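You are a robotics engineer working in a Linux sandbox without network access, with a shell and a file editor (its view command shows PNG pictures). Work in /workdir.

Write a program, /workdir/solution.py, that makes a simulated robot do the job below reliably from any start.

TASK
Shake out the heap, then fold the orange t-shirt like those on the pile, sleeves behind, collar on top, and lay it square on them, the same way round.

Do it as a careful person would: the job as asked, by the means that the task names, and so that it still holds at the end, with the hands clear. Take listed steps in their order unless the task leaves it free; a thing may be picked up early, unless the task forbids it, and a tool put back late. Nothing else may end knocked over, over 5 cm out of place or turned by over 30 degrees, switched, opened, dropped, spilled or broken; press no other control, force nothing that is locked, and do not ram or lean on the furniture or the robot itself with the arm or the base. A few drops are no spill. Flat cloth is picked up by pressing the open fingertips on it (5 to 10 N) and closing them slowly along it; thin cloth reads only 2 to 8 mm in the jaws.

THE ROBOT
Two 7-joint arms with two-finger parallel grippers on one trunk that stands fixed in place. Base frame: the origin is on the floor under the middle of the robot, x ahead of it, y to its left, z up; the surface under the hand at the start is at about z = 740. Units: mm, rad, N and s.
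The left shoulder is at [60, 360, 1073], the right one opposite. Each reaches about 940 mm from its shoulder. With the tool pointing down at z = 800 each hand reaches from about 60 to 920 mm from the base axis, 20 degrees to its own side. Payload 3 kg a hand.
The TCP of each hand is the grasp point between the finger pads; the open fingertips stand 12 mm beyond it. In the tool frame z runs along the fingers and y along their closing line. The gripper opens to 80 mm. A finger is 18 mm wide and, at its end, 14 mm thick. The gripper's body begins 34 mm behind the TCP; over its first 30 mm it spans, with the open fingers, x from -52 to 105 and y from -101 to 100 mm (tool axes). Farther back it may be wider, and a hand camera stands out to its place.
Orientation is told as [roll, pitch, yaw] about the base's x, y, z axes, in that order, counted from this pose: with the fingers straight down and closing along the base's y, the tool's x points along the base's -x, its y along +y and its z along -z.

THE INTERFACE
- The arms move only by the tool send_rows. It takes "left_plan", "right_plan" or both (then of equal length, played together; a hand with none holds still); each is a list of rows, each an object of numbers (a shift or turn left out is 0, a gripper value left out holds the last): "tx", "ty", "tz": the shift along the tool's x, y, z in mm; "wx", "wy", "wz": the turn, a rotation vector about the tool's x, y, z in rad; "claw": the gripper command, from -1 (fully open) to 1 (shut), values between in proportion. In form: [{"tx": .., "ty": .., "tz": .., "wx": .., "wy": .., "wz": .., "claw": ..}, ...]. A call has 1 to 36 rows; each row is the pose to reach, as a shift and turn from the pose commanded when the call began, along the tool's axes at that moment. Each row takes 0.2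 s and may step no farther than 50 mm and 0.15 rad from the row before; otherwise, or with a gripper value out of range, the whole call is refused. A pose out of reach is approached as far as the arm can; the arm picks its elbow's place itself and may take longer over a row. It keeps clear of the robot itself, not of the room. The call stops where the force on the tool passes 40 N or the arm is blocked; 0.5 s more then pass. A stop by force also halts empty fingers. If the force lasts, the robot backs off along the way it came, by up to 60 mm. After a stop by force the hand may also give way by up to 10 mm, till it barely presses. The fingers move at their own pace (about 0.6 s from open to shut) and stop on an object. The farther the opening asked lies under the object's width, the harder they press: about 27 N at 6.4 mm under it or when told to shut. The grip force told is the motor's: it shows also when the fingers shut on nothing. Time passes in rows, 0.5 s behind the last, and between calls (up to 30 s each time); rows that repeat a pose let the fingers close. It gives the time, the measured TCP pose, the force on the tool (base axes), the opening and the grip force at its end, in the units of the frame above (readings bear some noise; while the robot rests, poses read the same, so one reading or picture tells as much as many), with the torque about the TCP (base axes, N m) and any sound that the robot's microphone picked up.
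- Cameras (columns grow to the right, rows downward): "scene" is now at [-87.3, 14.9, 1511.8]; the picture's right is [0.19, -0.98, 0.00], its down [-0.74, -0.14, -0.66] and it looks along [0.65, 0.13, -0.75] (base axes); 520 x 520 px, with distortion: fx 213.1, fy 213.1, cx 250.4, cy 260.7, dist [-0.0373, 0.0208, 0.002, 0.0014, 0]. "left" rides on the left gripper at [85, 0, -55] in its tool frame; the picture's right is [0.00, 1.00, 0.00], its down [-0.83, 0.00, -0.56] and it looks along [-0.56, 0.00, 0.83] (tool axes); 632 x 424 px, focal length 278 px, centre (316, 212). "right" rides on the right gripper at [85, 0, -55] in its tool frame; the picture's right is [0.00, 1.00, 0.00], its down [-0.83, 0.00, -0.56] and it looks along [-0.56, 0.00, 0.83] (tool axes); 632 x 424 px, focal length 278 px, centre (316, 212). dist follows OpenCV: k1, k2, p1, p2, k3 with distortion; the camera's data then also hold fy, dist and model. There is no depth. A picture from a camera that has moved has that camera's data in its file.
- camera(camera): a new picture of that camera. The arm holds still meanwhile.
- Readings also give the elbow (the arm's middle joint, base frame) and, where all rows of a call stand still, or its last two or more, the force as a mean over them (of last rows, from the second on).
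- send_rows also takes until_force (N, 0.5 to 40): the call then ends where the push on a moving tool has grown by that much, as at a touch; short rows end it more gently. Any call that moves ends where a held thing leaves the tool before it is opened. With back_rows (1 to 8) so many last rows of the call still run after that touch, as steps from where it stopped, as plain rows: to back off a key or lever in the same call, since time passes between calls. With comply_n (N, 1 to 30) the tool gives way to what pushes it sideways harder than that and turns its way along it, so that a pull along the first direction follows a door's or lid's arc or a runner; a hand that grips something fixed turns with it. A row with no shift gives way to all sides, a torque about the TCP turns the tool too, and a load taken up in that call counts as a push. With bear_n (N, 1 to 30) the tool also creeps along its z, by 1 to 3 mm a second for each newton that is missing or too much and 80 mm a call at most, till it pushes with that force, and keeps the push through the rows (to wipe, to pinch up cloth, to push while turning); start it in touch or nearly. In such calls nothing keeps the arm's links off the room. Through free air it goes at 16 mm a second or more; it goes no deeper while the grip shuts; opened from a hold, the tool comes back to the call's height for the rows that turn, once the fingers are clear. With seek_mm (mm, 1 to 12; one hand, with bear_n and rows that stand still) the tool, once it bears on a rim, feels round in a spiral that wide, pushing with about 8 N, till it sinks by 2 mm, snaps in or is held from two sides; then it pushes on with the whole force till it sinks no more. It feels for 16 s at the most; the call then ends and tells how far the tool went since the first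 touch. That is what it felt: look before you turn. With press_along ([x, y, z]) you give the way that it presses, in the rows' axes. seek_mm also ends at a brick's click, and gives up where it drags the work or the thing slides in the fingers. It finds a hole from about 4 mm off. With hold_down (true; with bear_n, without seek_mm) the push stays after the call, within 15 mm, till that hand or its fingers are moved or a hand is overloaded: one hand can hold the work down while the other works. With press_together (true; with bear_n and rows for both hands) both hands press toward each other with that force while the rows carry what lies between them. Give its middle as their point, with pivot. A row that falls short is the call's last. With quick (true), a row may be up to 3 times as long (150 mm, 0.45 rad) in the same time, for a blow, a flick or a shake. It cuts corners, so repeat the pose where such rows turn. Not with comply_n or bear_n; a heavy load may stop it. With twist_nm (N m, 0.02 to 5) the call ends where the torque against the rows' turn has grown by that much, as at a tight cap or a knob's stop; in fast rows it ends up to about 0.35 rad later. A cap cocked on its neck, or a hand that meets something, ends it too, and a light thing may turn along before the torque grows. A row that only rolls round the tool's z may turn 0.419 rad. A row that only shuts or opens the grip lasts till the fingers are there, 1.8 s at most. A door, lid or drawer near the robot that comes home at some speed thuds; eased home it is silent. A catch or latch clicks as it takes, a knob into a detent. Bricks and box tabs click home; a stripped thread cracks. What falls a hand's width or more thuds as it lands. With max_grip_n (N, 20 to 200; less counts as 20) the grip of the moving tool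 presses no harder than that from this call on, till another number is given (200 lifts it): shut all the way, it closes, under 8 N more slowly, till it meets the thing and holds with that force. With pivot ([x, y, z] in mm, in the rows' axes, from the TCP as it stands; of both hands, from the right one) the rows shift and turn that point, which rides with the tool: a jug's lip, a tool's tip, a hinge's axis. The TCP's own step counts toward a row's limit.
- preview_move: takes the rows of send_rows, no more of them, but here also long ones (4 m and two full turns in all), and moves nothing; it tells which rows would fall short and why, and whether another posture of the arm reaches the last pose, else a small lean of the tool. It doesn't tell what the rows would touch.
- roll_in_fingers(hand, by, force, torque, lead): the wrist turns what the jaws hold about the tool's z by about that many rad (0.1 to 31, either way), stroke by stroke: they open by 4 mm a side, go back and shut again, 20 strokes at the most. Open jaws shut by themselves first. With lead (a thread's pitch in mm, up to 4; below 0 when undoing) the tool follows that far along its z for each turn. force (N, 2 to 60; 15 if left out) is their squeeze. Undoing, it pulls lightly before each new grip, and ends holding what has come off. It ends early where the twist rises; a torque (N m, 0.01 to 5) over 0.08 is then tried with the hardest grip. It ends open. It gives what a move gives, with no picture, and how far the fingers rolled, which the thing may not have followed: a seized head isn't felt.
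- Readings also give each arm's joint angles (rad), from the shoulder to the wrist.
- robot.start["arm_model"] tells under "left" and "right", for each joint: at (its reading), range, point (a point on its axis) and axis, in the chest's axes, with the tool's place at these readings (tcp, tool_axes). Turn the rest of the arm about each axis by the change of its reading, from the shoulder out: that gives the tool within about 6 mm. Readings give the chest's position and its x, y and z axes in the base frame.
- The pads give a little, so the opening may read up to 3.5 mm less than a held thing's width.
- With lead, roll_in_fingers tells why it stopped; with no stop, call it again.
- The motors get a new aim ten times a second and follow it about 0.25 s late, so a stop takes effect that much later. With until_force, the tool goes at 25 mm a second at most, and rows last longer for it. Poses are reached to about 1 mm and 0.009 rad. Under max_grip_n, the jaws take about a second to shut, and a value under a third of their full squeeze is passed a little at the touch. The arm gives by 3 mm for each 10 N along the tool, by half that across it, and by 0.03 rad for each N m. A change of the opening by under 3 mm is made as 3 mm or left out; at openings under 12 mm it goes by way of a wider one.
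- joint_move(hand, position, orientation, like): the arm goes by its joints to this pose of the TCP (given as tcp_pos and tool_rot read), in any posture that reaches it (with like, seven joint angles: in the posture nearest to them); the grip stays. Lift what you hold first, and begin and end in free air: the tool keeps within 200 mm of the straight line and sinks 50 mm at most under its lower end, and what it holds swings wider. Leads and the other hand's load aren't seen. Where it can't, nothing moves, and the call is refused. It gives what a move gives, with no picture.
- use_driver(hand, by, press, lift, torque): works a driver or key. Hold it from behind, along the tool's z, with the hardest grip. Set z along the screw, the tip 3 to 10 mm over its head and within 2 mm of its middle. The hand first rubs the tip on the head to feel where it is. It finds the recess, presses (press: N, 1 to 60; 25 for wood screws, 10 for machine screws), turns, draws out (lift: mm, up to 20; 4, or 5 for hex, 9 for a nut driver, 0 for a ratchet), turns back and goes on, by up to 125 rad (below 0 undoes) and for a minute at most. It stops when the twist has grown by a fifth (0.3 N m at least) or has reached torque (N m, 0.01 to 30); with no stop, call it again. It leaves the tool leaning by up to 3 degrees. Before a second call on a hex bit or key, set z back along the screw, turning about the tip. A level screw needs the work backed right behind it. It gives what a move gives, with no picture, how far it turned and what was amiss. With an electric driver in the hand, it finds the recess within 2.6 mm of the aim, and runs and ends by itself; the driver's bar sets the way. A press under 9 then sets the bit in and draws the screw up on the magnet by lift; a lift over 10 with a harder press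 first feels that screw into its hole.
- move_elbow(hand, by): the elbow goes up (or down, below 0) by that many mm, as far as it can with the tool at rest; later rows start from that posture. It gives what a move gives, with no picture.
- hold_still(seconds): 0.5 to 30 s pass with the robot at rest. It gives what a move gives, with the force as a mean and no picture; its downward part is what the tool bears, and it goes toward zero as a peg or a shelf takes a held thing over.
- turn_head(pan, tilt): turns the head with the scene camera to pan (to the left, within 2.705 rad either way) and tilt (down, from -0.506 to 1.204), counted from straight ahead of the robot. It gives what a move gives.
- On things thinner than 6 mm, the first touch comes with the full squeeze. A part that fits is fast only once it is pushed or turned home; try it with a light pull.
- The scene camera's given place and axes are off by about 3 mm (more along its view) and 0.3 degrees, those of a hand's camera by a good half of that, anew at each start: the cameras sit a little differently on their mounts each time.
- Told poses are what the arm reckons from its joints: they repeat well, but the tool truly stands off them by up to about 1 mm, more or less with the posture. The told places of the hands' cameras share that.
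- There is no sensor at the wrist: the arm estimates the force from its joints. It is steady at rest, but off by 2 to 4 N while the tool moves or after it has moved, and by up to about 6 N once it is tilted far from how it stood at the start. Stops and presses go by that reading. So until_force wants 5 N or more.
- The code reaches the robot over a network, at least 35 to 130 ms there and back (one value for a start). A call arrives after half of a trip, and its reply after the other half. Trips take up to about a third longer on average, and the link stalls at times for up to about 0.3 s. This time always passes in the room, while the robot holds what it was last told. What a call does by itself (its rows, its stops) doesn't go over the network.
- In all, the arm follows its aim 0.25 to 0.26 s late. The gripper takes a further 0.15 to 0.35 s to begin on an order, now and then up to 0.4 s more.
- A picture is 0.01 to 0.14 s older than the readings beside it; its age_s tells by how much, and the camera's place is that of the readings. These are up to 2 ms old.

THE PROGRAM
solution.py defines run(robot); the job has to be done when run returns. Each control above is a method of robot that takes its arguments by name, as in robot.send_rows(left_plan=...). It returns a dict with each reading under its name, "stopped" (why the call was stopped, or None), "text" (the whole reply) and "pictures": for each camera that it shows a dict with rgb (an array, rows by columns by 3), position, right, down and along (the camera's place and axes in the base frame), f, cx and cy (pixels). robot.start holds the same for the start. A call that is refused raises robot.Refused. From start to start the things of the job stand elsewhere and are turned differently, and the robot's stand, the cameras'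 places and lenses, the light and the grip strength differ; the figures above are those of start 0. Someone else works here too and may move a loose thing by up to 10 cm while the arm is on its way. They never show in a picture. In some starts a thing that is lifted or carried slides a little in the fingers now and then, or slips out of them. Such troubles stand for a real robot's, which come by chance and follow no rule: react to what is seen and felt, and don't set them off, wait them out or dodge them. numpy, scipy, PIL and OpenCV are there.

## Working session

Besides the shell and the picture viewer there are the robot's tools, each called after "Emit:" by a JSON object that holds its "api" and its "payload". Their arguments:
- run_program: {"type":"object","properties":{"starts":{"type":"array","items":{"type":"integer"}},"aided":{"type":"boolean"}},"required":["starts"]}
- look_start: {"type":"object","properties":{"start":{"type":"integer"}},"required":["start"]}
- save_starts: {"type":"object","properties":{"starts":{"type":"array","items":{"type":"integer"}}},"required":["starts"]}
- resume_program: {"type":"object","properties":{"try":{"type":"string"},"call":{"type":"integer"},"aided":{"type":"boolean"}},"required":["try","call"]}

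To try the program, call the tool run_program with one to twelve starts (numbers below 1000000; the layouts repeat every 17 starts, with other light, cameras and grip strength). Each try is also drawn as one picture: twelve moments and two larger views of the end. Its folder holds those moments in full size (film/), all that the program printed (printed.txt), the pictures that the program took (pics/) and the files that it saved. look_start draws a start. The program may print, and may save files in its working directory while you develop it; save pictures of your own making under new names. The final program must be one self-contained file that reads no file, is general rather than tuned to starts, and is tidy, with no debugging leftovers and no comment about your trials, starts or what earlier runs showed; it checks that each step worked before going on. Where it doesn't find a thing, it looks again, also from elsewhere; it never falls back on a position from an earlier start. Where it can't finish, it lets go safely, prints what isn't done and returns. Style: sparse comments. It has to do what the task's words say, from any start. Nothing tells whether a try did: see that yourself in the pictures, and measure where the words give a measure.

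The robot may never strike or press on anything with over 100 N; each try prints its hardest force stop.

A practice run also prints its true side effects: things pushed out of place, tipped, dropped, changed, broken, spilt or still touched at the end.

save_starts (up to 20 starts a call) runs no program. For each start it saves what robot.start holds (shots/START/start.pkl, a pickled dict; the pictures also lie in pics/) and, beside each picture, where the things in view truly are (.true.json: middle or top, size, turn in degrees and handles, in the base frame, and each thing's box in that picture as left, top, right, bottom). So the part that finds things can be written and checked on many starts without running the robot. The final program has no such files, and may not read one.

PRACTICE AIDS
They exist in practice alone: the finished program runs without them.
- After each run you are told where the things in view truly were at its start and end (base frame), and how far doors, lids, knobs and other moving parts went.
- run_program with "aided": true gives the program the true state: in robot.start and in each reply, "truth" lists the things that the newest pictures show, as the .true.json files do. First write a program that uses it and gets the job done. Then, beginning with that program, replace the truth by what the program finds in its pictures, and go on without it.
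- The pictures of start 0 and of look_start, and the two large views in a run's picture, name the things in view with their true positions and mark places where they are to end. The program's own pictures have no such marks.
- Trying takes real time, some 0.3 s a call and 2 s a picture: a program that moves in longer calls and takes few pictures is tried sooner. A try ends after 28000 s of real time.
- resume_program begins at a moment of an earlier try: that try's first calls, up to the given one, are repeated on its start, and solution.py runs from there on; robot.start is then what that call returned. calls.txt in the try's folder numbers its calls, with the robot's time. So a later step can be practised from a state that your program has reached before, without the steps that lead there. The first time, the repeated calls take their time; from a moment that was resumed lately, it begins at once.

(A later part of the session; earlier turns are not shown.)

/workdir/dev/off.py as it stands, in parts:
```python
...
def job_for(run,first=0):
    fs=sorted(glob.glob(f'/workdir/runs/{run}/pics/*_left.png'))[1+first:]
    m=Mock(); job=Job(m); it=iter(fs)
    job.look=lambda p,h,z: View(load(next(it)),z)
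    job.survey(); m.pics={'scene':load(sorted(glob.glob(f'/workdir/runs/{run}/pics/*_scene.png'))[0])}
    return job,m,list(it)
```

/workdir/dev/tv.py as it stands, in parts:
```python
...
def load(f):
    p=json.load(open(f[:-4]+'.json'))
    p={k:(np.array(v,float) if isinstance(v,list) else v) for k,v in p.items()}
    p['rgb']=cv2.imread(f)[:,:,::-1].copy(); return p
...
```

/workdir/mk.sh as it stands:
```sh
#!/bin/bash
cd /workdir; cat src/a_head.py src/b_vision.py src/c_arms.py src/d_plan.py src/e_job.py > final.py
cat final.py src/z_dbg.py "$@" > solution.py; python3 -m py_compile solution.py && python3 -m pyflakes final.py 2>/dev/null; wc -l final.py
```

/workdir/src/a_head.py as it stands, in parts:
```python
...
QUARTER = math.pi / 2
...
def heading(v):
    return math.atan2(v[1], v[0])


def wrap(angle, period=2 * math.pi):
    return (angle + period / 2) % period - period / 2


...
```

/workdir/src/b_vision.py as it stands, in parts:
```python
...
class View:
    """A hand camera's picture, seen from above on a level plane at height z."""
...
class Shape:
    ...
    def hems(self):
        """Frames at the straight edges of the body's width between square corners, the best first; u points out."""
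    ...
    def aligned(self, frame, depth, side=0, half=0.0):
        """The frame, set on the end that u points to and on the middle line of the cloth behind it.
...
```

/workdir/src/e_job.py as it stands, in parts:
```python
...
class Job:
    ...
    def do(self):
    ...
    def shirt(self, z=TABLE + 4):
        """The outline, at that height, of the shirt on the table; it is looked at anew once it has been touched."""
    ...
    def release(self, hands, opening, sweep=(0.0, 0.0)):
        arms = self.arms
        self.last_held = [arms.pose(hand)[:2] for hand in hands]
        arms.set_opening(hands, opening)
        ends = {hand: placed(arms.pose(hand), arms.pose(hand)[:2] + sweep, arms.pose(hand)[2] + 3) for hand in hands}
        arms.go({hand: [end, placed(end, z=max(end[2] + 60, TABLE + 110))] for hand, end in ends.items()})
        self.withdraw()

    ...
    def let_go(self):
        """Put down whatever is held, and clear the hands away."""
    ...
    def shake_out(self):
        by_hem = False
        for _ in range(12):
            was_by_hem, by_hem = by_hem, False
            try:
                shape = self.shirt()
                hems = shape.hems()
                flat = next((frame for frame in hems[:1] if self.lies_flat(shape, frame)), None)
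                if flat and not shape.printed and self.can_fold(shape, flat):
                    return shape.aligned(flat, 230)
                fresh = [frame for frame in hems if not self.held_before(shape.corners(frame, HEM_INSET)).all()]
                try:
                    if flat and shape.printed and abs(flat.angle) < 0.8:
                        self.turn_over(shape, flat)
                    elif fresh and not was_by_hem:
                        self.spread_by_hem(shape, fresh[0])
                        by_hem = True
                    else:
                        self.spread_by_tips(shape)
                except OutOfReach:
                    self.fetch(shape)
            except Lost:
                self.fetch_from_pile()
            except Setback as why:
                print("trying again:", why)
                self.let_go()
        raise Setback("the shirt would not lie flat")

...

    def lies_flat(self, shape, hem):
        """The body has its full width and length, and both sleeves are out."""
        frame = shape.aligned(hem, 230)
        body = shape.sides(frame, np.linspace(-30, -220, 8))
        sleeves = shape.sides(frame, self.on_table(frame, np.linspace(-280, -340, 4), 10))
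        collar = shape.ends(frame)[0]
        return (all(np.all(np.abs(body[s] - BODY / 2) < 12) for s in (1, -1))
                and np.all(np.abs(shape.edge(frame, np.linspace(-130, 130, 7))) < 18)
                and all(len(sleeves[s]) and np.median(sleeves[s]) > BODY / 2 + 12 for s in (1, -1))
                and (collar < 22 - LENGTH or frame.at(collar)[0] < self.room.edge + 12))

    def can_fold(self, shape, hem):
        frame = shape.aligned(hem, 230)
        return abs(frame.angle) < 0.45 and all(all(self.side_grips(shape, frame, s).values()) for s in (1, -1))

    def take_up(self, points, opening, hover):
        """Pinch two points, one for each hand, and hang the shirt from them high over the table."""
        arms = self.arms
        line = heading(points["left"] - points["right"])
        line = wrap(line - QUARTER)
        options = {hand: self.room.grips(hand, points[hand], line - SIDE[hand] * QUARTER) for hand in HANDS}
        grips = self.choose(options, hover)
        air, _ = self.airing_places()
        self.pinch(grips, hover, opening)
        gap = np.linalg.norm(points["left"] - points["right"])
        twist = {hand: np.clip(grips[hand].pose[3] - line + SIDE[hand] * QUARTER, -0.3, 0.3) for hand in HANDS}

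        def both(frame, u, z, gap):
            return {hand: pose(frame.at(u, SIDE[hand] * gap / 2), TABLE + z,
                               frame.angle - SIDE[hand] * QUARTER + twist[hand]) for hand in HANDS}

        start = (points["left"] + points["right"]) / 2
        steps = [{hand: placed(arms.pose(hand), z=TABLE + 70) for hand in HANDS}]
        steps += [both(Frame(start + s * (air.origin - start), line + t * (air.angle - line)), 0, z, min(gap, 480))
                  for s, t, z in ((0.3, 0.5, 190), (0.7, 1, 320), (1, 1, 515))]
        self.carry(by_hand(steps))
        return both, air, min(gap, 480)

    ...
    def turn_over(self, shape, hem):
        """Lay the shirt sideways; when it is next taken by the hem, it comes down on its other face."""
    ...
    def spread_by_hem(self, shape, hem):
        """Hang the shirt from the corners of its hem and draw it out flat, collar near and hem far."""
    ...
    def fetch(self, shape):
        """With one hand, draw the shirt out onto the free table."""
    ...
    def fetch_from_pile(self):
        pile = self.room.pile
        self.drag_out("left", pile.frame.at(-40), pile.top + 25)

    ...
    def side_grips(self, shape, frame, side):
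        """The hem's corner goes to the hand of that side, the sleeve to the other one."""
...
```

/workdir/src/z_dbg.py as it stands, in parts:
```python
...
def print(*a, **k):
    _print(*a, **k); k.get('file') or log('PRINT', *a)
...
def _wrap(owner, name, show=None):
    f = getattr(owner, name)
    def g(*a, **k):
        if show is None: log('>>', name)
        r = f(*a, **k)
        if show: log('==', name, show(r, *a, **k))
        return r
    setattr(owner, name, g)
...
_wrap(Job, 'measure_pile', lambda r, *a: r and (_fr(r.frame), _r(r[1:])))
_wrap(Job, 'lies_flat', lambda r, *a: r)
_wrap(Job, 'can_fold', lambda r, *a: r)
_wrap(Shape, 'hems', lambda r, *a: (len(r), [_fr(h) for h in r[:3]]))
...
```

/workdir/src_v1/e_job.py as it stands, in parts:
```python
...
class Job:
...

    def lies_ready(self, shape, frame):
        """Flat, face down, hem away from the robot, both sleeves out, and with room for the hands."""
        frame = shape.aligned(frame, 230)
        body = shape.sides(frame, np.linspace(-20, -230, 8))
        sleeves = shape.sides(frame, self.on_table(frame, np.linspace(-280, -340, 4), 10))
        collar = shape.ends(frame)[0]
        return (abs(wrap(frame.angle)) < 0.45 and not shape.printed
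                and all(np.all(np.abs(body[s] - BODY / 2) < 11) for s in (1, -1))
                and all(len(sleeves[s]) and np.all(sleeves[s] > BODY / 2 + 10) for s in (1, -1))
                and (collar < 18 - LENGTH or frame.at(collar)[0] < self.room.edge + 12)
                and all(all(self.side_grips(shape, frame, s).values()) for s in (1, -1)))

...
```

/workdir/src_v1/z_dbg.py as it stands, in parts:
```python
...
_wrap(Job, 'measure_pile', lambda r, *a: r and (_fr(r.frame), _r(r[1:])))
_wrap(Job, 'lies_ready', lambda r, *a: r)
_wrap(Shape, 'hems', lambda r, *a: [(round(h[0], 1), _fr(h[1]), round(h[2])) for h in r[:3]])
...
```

View /workdir/v/a.png

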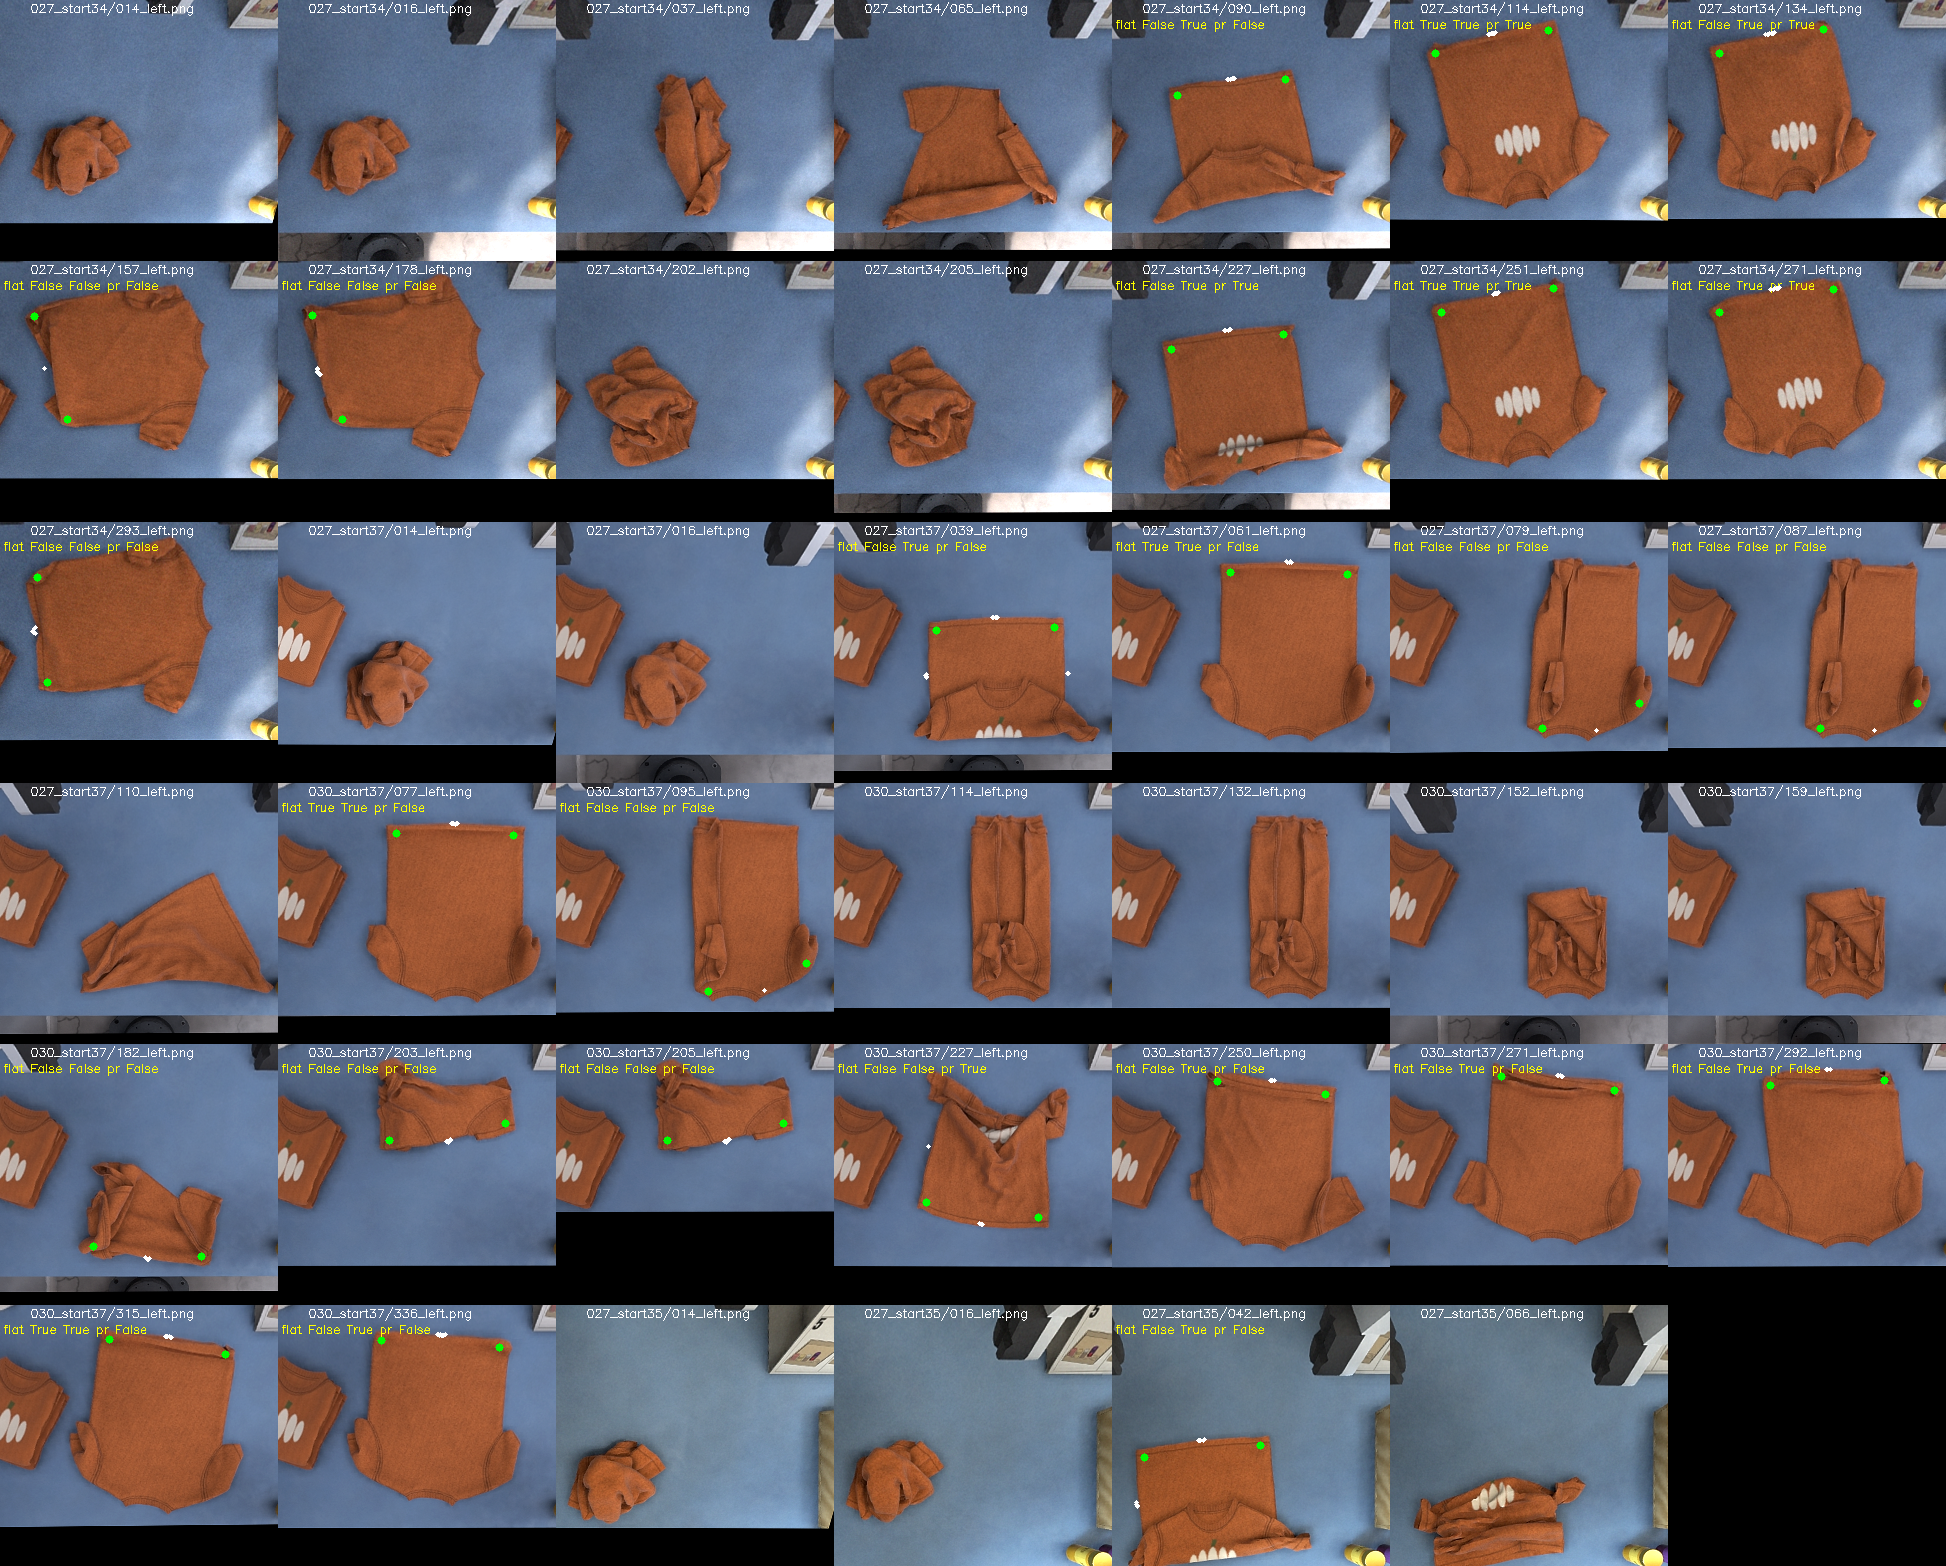

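```bash
cd /workdir; python3 - <<'E'
p='src/e_job.py'; s=open(p).read()
s=s.replace("""                flat = next((frame for frame in hems[:1] if self.lies_flat(shape, frame)), None)
                if flat and not shape.printed and self.can_fold(shape, flat):
                    return shape.aligned(flat, 230)
""","""                spread = hems and abs(hems[0].angle) < 0.6
                if spread and not shape.printed and self.lies_ready(shape, shape.aligned(hems[0], 230)):
                    return shape.aligned(hems[0], 230)
""")
s=s.replace("""                    if flat and shape.printed and abs(flat.angle) < 0.8:
                        self.turn_over(shape, flat)
""","""                    if spread and shape.printed and was_by_hem:
                        self.turn_over(shape, hems[0])
""")
s=s.replace('''    def lies_flat(self, shape, hem):
        """The body has its full width and length, and both sleeves are out."""
        frame = shape.aligned(hem, 230)
''','''    def lies_ready(self, shape, frame):
        """The body has its full width and length, both sleeves are out, and there is room for the hands."""
''')
s=s.replace("""< self.room.edge + 12))

    def can_fold(self, shape, hem):
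        frame = shape.aligned(hem, 230)
        return abs(frame.angle) < 0.45 and all(all(self.side_grips(shape, frame, s).values()) for s in (1, -1))
""","""< self.room.edge + 12)
                and all(all(self.side_grips(shape, frame, s).values()) for s in (1, -1)))
""")
s=s.replace("""        line = heading(points["left"] - points["right"])
        line = wrap(line - QUARTER)
""","""        line = wrap(heading(points["left"] - points["right"]) - QUARTER)
""")
open(p,'w').write(s)
p='src/z_dbg.py'; s=open(p).read()
s=s.replace("_wrap(Job, 'lies_flat', lambda r, *a: r)\n_wrap(Job, 'can_fold', lambda r, *a: r)","_wrap(Job, 'lies_ready', lambda r, *a: r)")
open(p,'w').write(s)
E
./mk.sh; cat > dev/o2.py <<'E'
from off import *
A='/workdir/runs/027_start37/pics/%s_left.png'; B='/workdir/runs/030_start37/pics/%s_left.png'; C='/workdir/runs/027_start34/pics/%s_left.png'
def flow(run,seq,pile,f):
    job,m,_=job_for(run); st=[0]; m.pics['left']=load(pile)
    def look(p,h,z):
        Job.look(job,p,h,z)
        return View(load(pile if h==400 else seq[min(st[0],len(seq)-1)]),z)
    job.look=look; job.survey=lambda:None
    def rel(*a,**k): Job.release(job,*a,**k); st[0]+=1; print('released',np.round(job.last_held).tolist())
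    job.release=rel
    try: f(job)
    except Setback as e: print('SETBACK',e)
    print(job.to_do,m.n)
flow('027_start37',[A%'016',A%'039',A%'061',B%'095',B%'114',B%'152'],A%'011',lambda j:j.do())
def g(j):
    s=j.shirt(); j.turn_over(s,s.hems()[0]); s=j.shirt(); j.spread_by_hem(s,s.hems()[0]); j.fetch(j.shirt()); j.fetch_from_pile(); j.let_go()
flow('027_start34',[C%'114',C%'293',C%'037'],C%'012',g)
E
cd dev; python3 o2.py 2>&1 | head -60
```

```text
1108 final.py
released [[437.0, 164.0], [399.0, -214.0]]
released [[780.0, 52.0], [780.0, -232.0]]
released [[777.0, -36.0], [474.0, -49.0]]
released [[787.0, -136.0], [484.0, -111.0]]
released [[445.0, -35.0], [452.0, -154.0]]
offset (array([-0.99279849, -0.83490587]), -0.007998199496221048)
None 86
released [[386.0, 181.0], [462.0, -191.0]]
released [[773.0, 207.0], [828.0, -64.0]]
released [[536.0, -156.0]]
released [[469.0, 178.0]]
finding the shirt and the pile 62
```

```bash
cd /workdir; ls; cat mk.sh; wc -l src/*; cat src/a_head.py src/b_vision.py
```

```text
__pycache__
dev
final.py
mk.sh
pics
runs
shots
solution.py
src
src_v1
start0
v
#!/bin/bash
cd /workdir; cat src/a_head.py src/b_vision.py src/c_arms.py src/d_plan.py src/e_job.py > final.py
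cat final.py src/z_dbg.py "$@" > solution.py; python3 -m py_compile solution.py && python3 -m pyflakes final.py 2>/dev/null; wc -l final.py
   59 src/a_head.py
  251 src/b_vision.py
  146 src/c_arms.py
  102 src/d_plan.py
  550 src/e_job.py
   71 src/z_dbg.py
 1179 total
"""Shake out a heaped T-shirt, fold it like those on the pile and lay it on them."""
import contextlib
import itertools
import math
from typing import NamedTuple

import cv2
import numpy as np
from scipy import ndimage
from scipy.spatial.transform import Rotation

HANDS = ("left", "right")
SIDE = {"left": 1, "right": -1}
TABLE = 740.0
QUARTER = math.pi / 2

# The garment lying flat: width of the body, and length from the hem to the collar's tips.
BODY, LENGTH = 320.0, 422.0


class Setback(Exception):
    """A step did not work; the job can go on from a new look."""


class OutOfReach(Setback):
    """No grip was found for a step; nothing has been moved."""


class Lost(Setback):
    """The shirt is not to be seen beside the pile."""


def unit(angle):
    return np.array([math.cos(angle), math.sin(angle)])


def heading(v):
    return math.atan2(v[1], v[0])


def wrap(angle, period=2 * math.pi):
    return (angle + period / 2) % period - period / 2


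class Frame(NamedTuple):
    """Axes on the table: u runs along the angle, v to its left."""
    origin: np.ndarray
    angle: float

    @property
    def axes(self):
        return np.array([unit(self.angle), unit(self.angle + QUARTER)])

    def at(self, u, v=0.0):
        return self.origin + np.stack(np.broadcast_arrays(u, v), -1) @ self.axes

    def local(self, points):
        return (points - self.origin) @ self.axes.T


# ---------------------------------------------------------------- seeing

CELL = 2.0
CORNER = np.array([150.0, -650.0])
GRID = CORNER + CELL * np.stack(np.mgrid[:550, :800], -1)
ORANGE = np.array([0.56, -0.5])  # log(red / green), log(blue / green)


def sample(layer, points):
    index = np.rint((np.asarray(points) - CORNER) / CELL).astype(int)
    return layer[np.clip(index[..., 0], 0, layer.shape[0] - 1), np.clip(index[..., 1], 0, layer.shape[1] - 1)]


def disc(radius):
    size = 2 * round(radius / CELL) + 1
    return cv2.getStructuringElement(cv2.MORPH_ELLIPSE, (size, size))


def morph(mask, operation, radius):
    return cv2.morphologyEx(mask.astype(np.uint8), operation, disc(radius)) > 0


def blobs(mask, least_area):
    labels, count = ndimage.label(mask)
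    areas = np.bincount(labels.ravel(), minlength=count + 1)[1:] * CELL ** 2
    return [labels == k + 1 for k in np.argsort(-areas) if areas[k] >= least_area]


def hull_mask(points):
    cells = np.rint((points - CORNER) / CELL).astype(np.int32)[:, ::-1]
    return cv2.fillConvexPoly(np.zeros(GRID.shape[:2], np.uint8), cv2.convexHull(cells.copy()), 1) > 0


def distance_from(mask):
    """Distance from a region, negative inside it."""
    outside, inside = (cv2.distanceTransform(m.astype(np.uint8), cv2.DIST_L2, 5) for m in (~mask, mask))
    return CELL * (outside - inside)


def is_orange(tint):
    red, blue = tint[..., 0], tint[..., 1]
    return (red > 0.39) & (blue < -0.2) & (blue > -0.3 - 1.1 * red)


def colours(picture):
    """Per pixel: the tint, with the camera's colour cast taken out, and the brightness of blue."""
    rgb = cv2.GaussianBlur(picture["rgb"].astype(np.float32), (0, 0), 0.8)
    level = np.log(rgb + 3)
    tint = level[..., [0, 2]] - level[..., [1]]
    cloth = is_orange(tint)
    if cloth.sum() > 500:
        tint -= np.clip(np.median(tint[cloth], 0) - ORANGE, -0.13, 0.13)
    return np.dstack([tint, rgb[..., 2]])


def newly_covered(before, after):
    """The pixels of a fixed camera that showed bare table and now show cloth."""
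    old = colours(before)
    bare = old[..., 0] - old[..., 1] < -0.22
    return int(ndimage.binary_opening(bare & is_orange(colours(after)), np.ones((2, 2))).sum())


class View:
    """A hand camera's picture, seen from above on a level plane at height z."""

    def __init__(self, picture, z, opened=True):
        self.picture, self.z = picture, z
        self.eye = np.asarray(picture["position"], float)
        rays = np.dstack([GRID, np.full(GRID.shape[:2], z)]) - self.eye
        depth = np.maximum(rays @ picture["along"], 1e-3)
        a, b = rays @ picture["right"] / depth, rays @ picture["down"] / depth
        column, row = picture["cx"] + picture["f"] * a, picture["cy"] + picture["f"] * b
        rows, columns = picture["rgb"].shape[:2]
        fingers = (b > 0.25) & (np.abs(a) > 0.32) & (np.abs(a) < 0.32 + 1.2 * b) & opened
        self.seen = (column > 1) & (column < columns - 2) & (row > 1) & (row < rows - 2) & ~fingers
        layers = cv2.remap(colours(picture), column.astype(np.float32), row.astype(np.float32), cv2.INTER_LINEAR)
        self.tint, self.blue = layers[..., :2], layers[..., 2]
        self.warmth = self.tint[..., 0] - self.tint[..., 1]
        sure = morph(self.seen & is_orange(self.tint), cv2.MORPH_OPEN, 2)
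        self.cloth = sure | (morph(sure, cv2.MORPH_DILATE, 4) & self.seen & (self.warmth > 0.35))
        self.filled = ndimage.binary_fill_holes(self.cloth)

    def cast(self, points, z):
        """Where points at height z appear on this view's plane."""
        return self.eye[:2] + (points - self.eye[:2]) * (self.eye[2] - self.z) / (self.eye[2] - z)

    def pale(self):
        if not self.cloth.any():
            return self.cloth
        return self.seen & (self.blue > 2.0 * np.median(self.blue[self.cloth])) & (self.warmth > -0.2) & ~self.cloth

    def motifs(self):
        """Frames of the pale prints that lie wholly on orange cloth; u is across the print's longer side."""
        found = []
        for blob in blobs(morph(self.pale() & self.filled, cv2.MORPH_CLOSE, 8), 3000):
            points = GRID[blob]
            spread, axes = np.linalg.eigh(np.cov(points.T))
            if spread[1] < 50 ** 2 and 1.3 < spread[1] / spread[0] < 5:
                found.append(Frame(points.mean(0), heading(axes[:, 0])))
        return found

    def table(self, probe):
        """The connected surface that has the colour prevailing in the probe region."""
        bare = self.seen & ~self.filled
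        if not (bare & probe).any():
            return np.zeros_like(bare)
        usual = np.median(self.tint[bare & probe], 0)
        alike = np.linalg.norm(cv2.GaussianBlur(self.tint.copy(), (0, 0), 1.5) - usual, axis=-1) < 0.19
        return morph(bare & alike, cv2.MORPH_OPEN, 6)


def nearest(frames, point, limit):
    close = [frame for frame in frames if np.linalg.norm(frame.origin - point) < limit]
    return min(close, key=lambda frame: np.linalg.norm(frame.origin - point), default=None)


def extents(points, stations, half=4.0):
    """Least and greatest v of local points in bands around the stations on u; nan where there are none."""
    out = np.full((len(stations), 2), np.nan)
    for k, u in enumerate(stations):
        band = points[np.abs(points[:, 0] - u) <= half, 1]
        if len(band):
            out[k] = band.min() - CELL / 2, band.max() + CELL / 2
    return out[:, 0], out[:, 1]


class Pile(NamedTuple):
    """The stack of folded shirts; the frame is at its middle and u points to the collar."""
    frame: Frame
    width: float
    length: float
    top: float
    motif: float

    def corners(self, margin=0.0):
        u, v = self.length / 2 + margin, self.width / 2 + margin
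        return self.frame.at(np.array([u, u, -u, -u]), np.array([v, -v, -v, v]))

    def silhouette(self, view, margin):
        return hull_mask(np.vstack([view.cast(self.corners(margin), z) for z in (TABLE, self.top)]))

    def moved_to(self, motif):
        angle = self.frame.angle + wrap(motif.angle - self.frame.angle, math.pi)
        return self._replace(frame=Frame(motif.origin - self.motif * unit(angle), angle))


def folded_shirt(picture, motif, top):
    """The folded shirt round a print, from a picture taken above it; None if there is no such shape."""
    rim = View(picture, top - 16)
    blob = next((b for b in blobs(rim.filled, 15000) if sample(b, motif.origin)), None)
    if blob is None:
        return None
    steps = np.arange(0.0, 220.0)

    def reach(u, v, du, dv):
        inside = sample(blob, motif.at(np.asarray(u)[..., None] + du * steps, np.asarray(v)[..., None] + dv * steps))
        return np.where(inside.all(-1), steps[-1], inside.argmin(-1))

    lanes = np.linspace(-60, 60, 13)
    ahead, behind = reach(0.0, lanes, 1, 0), reach(0.0, lanes, -1, 0)
    if np.median(behind) > np.median(ahead):
        return folded_shirt(picture, motif._replace(angle=wrap(motif.angle + math.pi)), top)
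    front, back = np.percentile(ahead, 85) + 4, np.median(behind)
    left, right = (np.percentile(reach(np.linspace(-40, 100, 15), 0.0, 0, s), 40) for s in (1, -1))
    width, length = min(left + right, 2 * min(left, right) + 10) + 4, front + back
    if not (0.45 * BODY < width < 0.75 * BODY and 0.4 * LENGTH < length < 0.65 * LENGTH):
        return None
    return Pile(Frame(motif.at((front - back) / 2), motif.angle), width, length, top, (back - front) / 2)


def height_by_parallax(first, second):
    """The height of a point, from (view, place on its plane) in two views."""
    (a, p), (b, q) = first, second
    slope_a, slope_b = (p - a.eye[:2]) / (a.z - a.eye[2]), (q - b.eye[:2]) / (b.z - b.eye[2])
    gap = (p - slope_a * a.z) - (q - slope_b * b.z)
    return float(-gap @ (slope_a - slope_b) / np.sum((slope_a - slope_b) ** 2))


class Shape:
    """The outline of the loose shirt."""

    def __init__(self, mask, view):
        self.mask = mask
        self.points = GRID[mask & ~morph(mask, cv2.MORPH_ERODE, 2)]
        self.centre = GRID[mask].mean(0)
        self.printed = (view.pale() & mask).sum() * CELL ** 2 > 1200
        hull = cv2.convexHull(self.points.astype(np.float32))
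        self.tips = cv2.approxPolyDP(hull, 5, True)[:, 0].astype(float)

    def inset(self, tip, depth):
        """The point about that deep in the cloth behind a tip."""
        cloth = GRID[self.mask]
        near = cloth[np.linalg.norm(cloth - tip, axis=1) < 1.6 * depth].mean(0)
        return tip + depth * (near - tip) / np.linalg.norm(near - tip)

    def edge(self, frame, lanes):
        """How far the cloth reaches along u, in lanes that lie to the left of the frame's u axis by that much."""
        return extents(frame.local(self.points)[:, ::-1], lanes)[1]

    def hems(self):
        """Frames at the straight edges of the body's width between square corners, the best first; u points out."""
        found = []
        for angle in np.radians(np.arange(-180, 180, 2)):
            frame = Frame(self.centre, angle)
            frame = Frame(frame.at(frame.local(self.points)[:, 0].max()), angle)
            reach = self.sides(frame, [-40, -65, -90, -115])
            width, middle = np.mean(reach[1] + reach[-1]), np.mean(reach[1] - reach[-1]) / 2
            if not 0.82 * BODY < width < 1.08 * BODY:
                continue
            edge = self.edge(frame, middle + np.linspace(-0.42, 0.42, 10) * width)
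            flaws = np.abs(np.r_[edge - np.median(edge), reach[1] - middle - width / 2, reach[-1] + middle - width / 2])
            if np.all(flaws < 20):
                found.append((flaws.mean() + 0.1 * abs(width - BODY), Frame(frame.at(np.median(edge), middle), angle)))
        return [frame for _, frame in sorted(found, key=lambda hem: hem[0])]

    def corners(self, frame, inset):
        """The points that far inside the two corners of the edge at the frame."""
        lanes = [s * (reach[0] - inset) for s, reach in self.sides(frame, [-35]).items()]
        return frame.at(self.edge(frame, lanes) - inset, lanes)

    def sides(self, frame, stations):
        """How far the cloth reaches to the left (key 1) and to the right (key -1) of the frame's u axis."""
        low, high = extents(frame.local(self.points), stations)
        return {1: high, -1: -low}

    def ends(self, frame):
        """Least and greatest u near the frame's axis."""
        low, high = extents(frame.local(self.points)[:, ::-1], np.linspace(-65, 65, 11))
        if np.isnan(high).sum() > 5:
            raise Setback("the shirt is not where it was left")
        return np.nanpercentile(low, 15), np.nanmedian(high)

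    def aligned(self, frame, depth, side=0, half=0.0):
        """The frame, set on the end that u points to and on the middle line of the cloth behind it.

        With a side, that line is taken to run half a width from this side's edge.
        """
        stations = np.linspace(-25, -depth, 12)
        frame = Frame(frame.at(0.0, frame.local(self.centre)[1]), frame.angle)
        for _ in range(3):
            frame = Frame(frame.at(self.ends(frame)[1]), frame.angle)
            reach = self.sides(frame, stations)
            line = side * (reach[side] - half) if side else (reach[1] - reach[-1]) / 2
            good = np.isfinite(line)
            if good.sum() < 7:
                raise Setback("the shirt has lost its shape")
            slope, offset = np.polyfit(stations[good], line[good], 1)
            frame = Frame(frame.at(0.0, offset), frame.angle + math.atan(slope))
        return frame
```

```bash
cd /workdir; cat src/c_arms.py src/d_plan.py src/z_dbg.py
```

```text
# ---------------------------------------------------------------- moving

DOWN = np.diag([-1.0, 1.0, -1.0])
SHOULDER = {"left": np.array([60.0, 360.0, 1073.0]), "right": np.array([60.0, -360.0, 1073.0])}
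SPAN, LEAST_SPAN = 712.0, 320.0
CAMERA = np.array([85.0, 0.0, -55.0])
CAMERA_TILT = 0.594
TOUCH = TABLE + 15


def pose(point, z, yaw=0.0, pitch=0.0):
    """A pose is x, y, z, yaw, pitch, roll. Pitch leans the hand without tilting the fingers' closing line."""
    return np.array([point[0], point[1], z, yaw, pitch, 0.0])


def placed(old, point=None, z=None):
    return np.r_[old[:2] if point is None else point, old[2] if z is None else z, old[3:]]


def rotation(p):
    return Rotation.from_euler("xyz", p[[5, 4, 3]]).as_matrix() @ DOWN


def spare_reach(hand, p):
    fingers = rotation(p)[:, 2]
    wrist = p[:3] - 207 * fingers - SHOULDER[hand]
    along = wrist @ fingers
    return SPAN - math.hypot(math.sqrt(wrist @ wrist - along ** 2) - 88, along)


def distance(hand, point):
    return np.linalg.norm(point[:2] - SHOULDER[hand][:2])


def leaned(hand, p):
    """The pose, leaned towards the shoulder as far as it takes to reach it."""
    home = unit(heading(SHOULDER[hand][:2] - p[:2]) - p[3])
    for lean in np.arange(0, 0.55, 0.03):
        tried = p + lean * np.array([0, 0, 0, 0, home[0], -home[1]])
        if spare_reach(hand, tried) >= (0 if lean == 0 else 6):
            break
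    return tried


REST = {"left": pose((480, 300), 1060), "right": pose((440, -340), 1080)}


class Arms:
    """Moves by ways: for each hand a list of poses, all lists of one length."""

    def __init__(self, robot):
        self.robot, self.now = robot, dict(robot.start)
        self.wall = math.inf

    def call(self, control, **arguments):
        try:
            reply = getattr(self.robot, control)(**arguments)
        except self.robot.Refused as refusal:
            raise Setback(f"{control} was refused: {refusal}") from None
        self.now.update(reply)
        return reply

    def pose(self, hand):
        return np.r_[self.now[hand + "_tcp_pos"], self.now[hand + "_tool_rot"][::-1]]

    def width(self, hand):
        return self.now[hand + "_width"]

    def holds(self, hand):
        return 0.8 < self.width(hand) < 14

    def picture(self, hand):
        return self.call("camera", camera=hand)["pictures"][hand]

    def plans(self, tracks, openings=None):
        plans = {}
        for hand, track in tracks.items():
            here = self.pose(hand)
            axes = rotation(here)
            rows = plans[hand + "_plan"] = []
            for k, p in enumerate(track):
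                values = np.r_[(p[:3] - here[:3]) @ axes, Rotation.from_matrix(axes.T @ rotation(p)).as_rotvec()]
                rows.append(dict(zip(("tx", "ty", "tz", "wx", "wy", "wz"), map(float, values))))
                if openings is not None:
                    rows[-1]["claw"] = float(1 - openings[k] / 40)
        return plans

    def tracks(self, ways, step, turn):
        tracks = {hand: [self.pose(hand)] for hand in ways}
        for goals in zip(*ways.values()):
            legs = {hand: (tracks[hand][-1], leaned(hand, goal)) for hand, goal in zip(ways, goals)}
            count = max(max(np.linalg.norm((b - a)[:3]) / step, np.linalg.norm((b - a)[3:]) / turn)
                        for a, b in legs.values())
            for hand, (a, b) in legs.items():
                tracks[hand] += list(np.linspace(a, b, max(1, math.ceil(count)) + 1)[1:])
        return {hand: track[1:] for hand, track in tracks.items()}

    def fits(self, ways):
        rows = self.plans({hand: [leaned(hand, p) for p in way] for hand, way in ways.items()})
        try:
            return "fall short" not in self.robot.preview_move(**rows)["text"]
        except self.robot.Refused:
            return False

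    def play(self, tracks, openings=None, **options):
        return self.call("send_rows", **self.plans(tracks, openings), **options)["stopped"]

    def go(self, ways, opening=None, step=44.0, until_force=None):
        """Follow the ways; with until_force, return whether a touch ended them."""
        tracks = self.tracks(ways, step, 0.125)
        options = {"until_force": until_force} if until_force else {}
        while any(tracks.values()):
            rows = 6 if self.mind_elbow() else 36
            part = {hand: track[:rows] for hand, track in tracks.items()}
            tracks = {hand: track[rows:] for hand, track in tracks.items()}
            stopped = self.play(part, None if opening is None else [opening] * rows, **options)
            if stopped and until_force:
                return True
            if stopped:
                raise Setback(stopped)
            if any(np.linalg.norm(self.pose(hand)[:3] - track[-1][:3]) > 20 for hand, track in part.items()):
                raise Setback("a hand fell short of its goal")
        return False

    def bear(self, hands, force, opening, rows=3):
        self.play({hand: [self.pose(hand)] * rows for hand in hands}, [opening] * rows, bear_n=force)

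    def set_opening(self, hands, opening):
        self.play({hand: [self.pose(hand)] for hand in hands}, [opening])

    def mind_elbow(self):
        """Raise the left elbow if it has swung out towards the wall, and return whether it had."""
        swung = self.now["left_elbow"][1] > self.wall - 160 and abs(self.now["left_joint angles"][2]) > 0.15
        if swung:
            self.call("move_elbow", hand="left", by=200)
        return swung

    def straighten(self, hand):
        """Undo the sideways creep of the elbow; the hand has to be in free air."""
        joints, here = self.now[hand + "_joint angles"], self.pose(hand)
        if abs(joints[2]) > 0.15:
            turn = -SIDE[hand] * heading(here[:2] - SHOULDER[hand][:2])
            like = [turn, joints[1], 0.0, joints[3], 0.0, joints[5], turn + SIDE[hand] * here[3]]
            self.call("joint_move", hand=hand, position=here[:3].tolist(), orientation=here[:2:-1].tolist(),
                      like=[float(angle) for angle in like])

# ---------------------------------------------------------------- planning

# The underside of a hand in its tool frame: fingertips, palm, the box behind it and the camera's stalk.
UNDERSIDE = np.array([(x, s * y, z) for s in (1, -1) for x, y, z in (
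    (9, 32, 12), (-9, 32, 12), (0, 0, 12), (20, 100, -34), (-20, 100, -34), (31, 65, -34), (-31, 65, -34),
    (31, 30, -34), (-52, 22, -40), (72, 25, -43), (107, 25, -43))], float)


class Grip(NamedTuple):
    """Where a hand comes down, and how it shifts while it closes so as not to drag the cloth."""
    pose: np.ndarray
    shift: np.ndarray
    cost: float

    @property
    def closed(self):
        return placed(self.pose, self.pose[:2] + self.shift)


class Room:
    """What is known of the table: its free surface, its near edge and the pile."""

    def __init__(self, hands):
        middle = np.mean(hands, 0)[:2]
        self.probe = np.all(np.abs(GRID - middle) < (130, 280), -1)
        self.free = np.zeros(GRID.shape[:2], bool)
        self.edge = self.wall = self.pile = self.from_things = self.from_pile = None

    def note(self, view):
        surface = np.logical_or.reduce([view.table(self.probe | self.free), *blobs(view.filled, 8000)])
        seen = morph(view.seen, cv2.MORPH_ERODE, 8)
        self.free[seen] = morph(surface, cv2.MORPH_CLOSE, 10)[seen]
        if self.pile:
            self.set_pile(self.pile)

    def find_edges(self):
        top = blobs(self.free, 50000)
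        if not top:
            raise Setback("no table in sight")
        lanes = top[0][:, self.probe.any(0)]
        self.edge = float(CORNER[0] + CELL * np.median(lanes.argmax(0)[lanes.any(0)]))
        self.wall = float(np.percentile(GRID[top[0]][:, 1], 99.5))

    def set_pile(self, pile):
        self.pile = pile
        self.from_pile = distance_from(hull_mask(pile.corners(4)))
        things = ~self.free & (GRID[..., 0] > self.edge + 12) & (self.from_pile > 25)
        self.from_things = distance_from(morph(things, cv2.MORPH_OPEN, 6))

    def space(self, points):
        return np.minimum(sample(self.from_things, points), sample(self.from_pile, points))

    def clearance(self, p):
        points = p[:3] + UNDERSIDE @ rotation(p).T
        pile = np.maximum(sample(self.from_pile, points[:, :2]), 3 * (points[:, 2] - self.pile.top))
        table = np.where(UNDERSIDE[:, 2] < 0, 3 * (points[:, 2] - TABLE), np.inf)
        return min(sample(self.from_things, points[:, :2]).min(), pile.min(), table.min())

    def grips(self, hand, point, yaw, pitch=0.0, outward=(0.0, 0.0), opening=0.0, z=TOUCH, twist=1.6):
        """The ways to pinch at a point that are in reach and clear of everything, nearest to the wish first."""
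        if point[0] < self.edge + 15 or distance(hand, point) < LEAST_SPAN:
            return []
        found = []
        for turn, lean in itertools.product(np.linspace(-twist, twist, 13), (0, -0.15, -0.3, -0.42, 0.15, 0.3, 0.42)):
            p = pose(point, z, yaw + turn, lean)
            spare, clearance = spare_reach(hand, p), self.clearance(p)
            if -3.0 < SIDE[hand] * p[3] < 1.9 and spare >= 0 and clearance >= 9:
                closing = unit(p[3] + QUARTER)
                cost = abs(turn) + 2.5 * abs(lean - pitch) + 0.06 * max(0, 22 - clearance) + 0.03 * max(0, 25 - spare)
                found.append(Grip(p, -(opening / 2 - 1) * (closing @ outward) * closing, cost))
        return sorted(found, key=lambda grip: grip.cost)

    def layout(self):
        """Where to lay the shirt, hem far and collar near, with room for the hands; the frame is at the hem."""
        def patch(us, vs):
            return np.array([(u, s * v) for u in us for v in vs for s in (1, -1)], float)

        body = np.vstack([patch(range(-420, 11, 43), (0, 40, 80, 120, 155)), patch(range(-380, -259, 30), (205,))])
        hem_hands = np.vstack([patch((-60, -27, 25), (200, 255)), patch((90,), (0, 70, 150))])
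        sleeve_across = np.vstack([patch((-360, -330, -300), (245, 290)), patch((-440,), (190,))])
        sleeve_along = np.vstack([patch(range(-430, -229, 40), (222,)), patch((-330,), (245,))])
        near = max(self.edge, 310)
        xs = np.arange(near + LENGTH - 70, near + LENGTH + 140, 5.0)
        hems = np.stack(np.meshgrid(xs, np.arange(-200, 330, 5.0)), -1).reshape(-1, 2)
        best = None
        for angle in (0.0, 0.1, -0.1, 0.2, -0.2):
            axes = Frame(np.zeros(2), angle)
            body_gap, hem_gap, across_gap, along_gap = (
                self.space(hems[:, None] + axes.at(*points.T)).min(1)
                for points in (body, hem_hands, sleeve_across, sleeve_along))
            gap = np.minimum.reduce([body_gap, hem_gap, np.maximum(across_gap, np.minimum(along_gap, 18))])
            reach = np.max([np.linalg.norm(hems + axes.at(u, SIDE[hand] * v) - SHOULDER[hand][:2], axis=1)
                            for hand in HANDS for u, v in ((-27, 48), (-330, -215))], 0)
            overhang = np.maximum(0, near + 28 - (hems[:, 0] - LENGTH) + 150 * abs(angle))
            score = (np.minimum(gap, 36) - 0.3 * overhang - 0.1 * np.maximum(0, reach - 770)
                     - 3 * np.maximum(0, reach - 838) - 40 * abs(angle) - 0.02 * np.abs(hems[:, 1]))
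            k = score.argmax()
            if best is None or score[k] > best[0]:
                best = score[k], Frame(hems[k], angle)
        return best[1]



# ==== DEV ====
import time, pickle
T0 = time.time()
def _r(v): return [round(float(x)) for x in v]
def _truth(a, name='orange t-shirt'):
    tr = a.now.get('truth')
    if isinstance(tr, dict): tr = tr.get('things')
    return [t for t in tr or [] if t['name'] == name]
LOG = open('log.txt', 'w')
def log(*a):
    print(*a, file=LOG, flush=True)
_print = print
def print(*a, **k):
    _print(*a, **k); k.get('file') or log('PRINT', *a)
N = [0]
_call = Arms.call
LIMIT = [420]
class Enough(BaseException): pass
_run = run
def run(robot):
    try: main(robot)
    except Enough: print('dev: time is up')
main = _run
def call(self, control, **kw):
    if self.now['clock'] - self.robot.start['clock'] > LIMIT[0]: raise Enough
    r = _call(self, control, **kw); N[0] += 1; n = self.now
    if control == 'camera':
        t = _truth(self)
        log(N[0], 'camera', kw['camera'], *(('own', [_r(c) for c in t[0]['own_corners']], 'neck', _r(t[0]['neck']), 'open', t[0]['lies_open'], 'top', t[0]['top_z']) if t else ()))
    else:
        log(N[0], control, {k: v for k, v in kw.items() if 'plan' not in k and k not in ('like','position','orientation')} or '', f"t={n['clock']} real={time.time()-T0:.0f}",
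            *(f"{h[0]}:{_r(n[h+'_tcp_pos'])} y{n[h+'_tool_rot'][2]:.2f} p{n[h+'_tool_rot'][1]:.2f} w{n[h+'_width']} g{n[h+'_grip_force']:.0f} Fz{n[h+'_ft_force'][2]:.0f} Ey{n[h+'_elbow'][1]:.0f} q{n[h+'_joint angles'][2]:.1f}" for h in HANDS),
            r['stopped'] or '', *[t for t in r['text'].split('\n') if 'short' in t or 'heard' in t or 'ound' in t[:20]])
    return r
Arms.call = call
_fits = Arms.fits
def fits(self, ways):
    rows = self.plans({hand: [leaned(hand, p) for p in way] for hand, way in ways.items()})
    t = self.robot.preview_move(**rows)['text']
    log('   preview', {h[0]: np.round(w[2][3:5], 2).tolist() for h, w in ways.items()}, t[:200].replace('\n', ' | '))
    return 'fall short' not in t
Arms.fits = fits
def _wrap(owner, name, show=None):
    f = getattr(owner, name)
    def g(*a, **k):
        if show is None: log('>>', name)
        r = f(*a, **k)
        if show: log('==', name, show(r, *a, **k))
        return r
    setattr(owner, name, g)
for _n in 'survey shake_out spread_by_tips spread_by_hem turn_over fetch fetch_from_pile lift_folded lay_on_pile fold_sides fold_in_half stack smooth let_go trail'.split(): _wrap(Job, _n)
_fr = lambda f: (_r(f.origin), round(f.angle, 3))
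_wrap(Room, 'layout', lambda r, s: (_fr(r), 'edge', s.edge, 'wall', s.wall))
_wrap(Job, 'measure_pile', lambda r, *a: r and (_fr(r.frame), _r(r[1:])))
_wrap(Job, 'lies_ready', lambda r, *a: r)
_wrap(Shape, 'hems', lambda r, *a: (len(r), [_fr(h) for h in r[:3]]))
_wrap(Shape, 'aligned', lambda r, s, *a, **k: (_fr(r), 'ends', _r(s.ends(r)), {q: np.nan_to_num(v).round().astype(int).tolist() for q, v in s.sides(r, np.linspace(-25, -405, 20)).items()}))
_wrap(Job, 'choose', lambda r, s, *a: {h: (_r(g.pose[:2]), np.round(g.pose[3:5], 2).tolist(), round(float(s.room.clearance(g.pose)))) for h, g in r.items()})
_nc = newly_covered
def newly_covered(a, b):
    r = _nc(a, b); log('== newly_covered', r); return r

_nearest = nearest
def nearest(frames, point, limit):
    r = _nearest(frames, point, limit); log('== motif', r and (_r(r.origin - point), round(r.angle, 3)), len(frames)); return r
_smooth = Job.smooth
def smooth(self):
    log('== before smoothing', self.offset_on_pile()); _smooth(self)
Job.smooth = smooth
```

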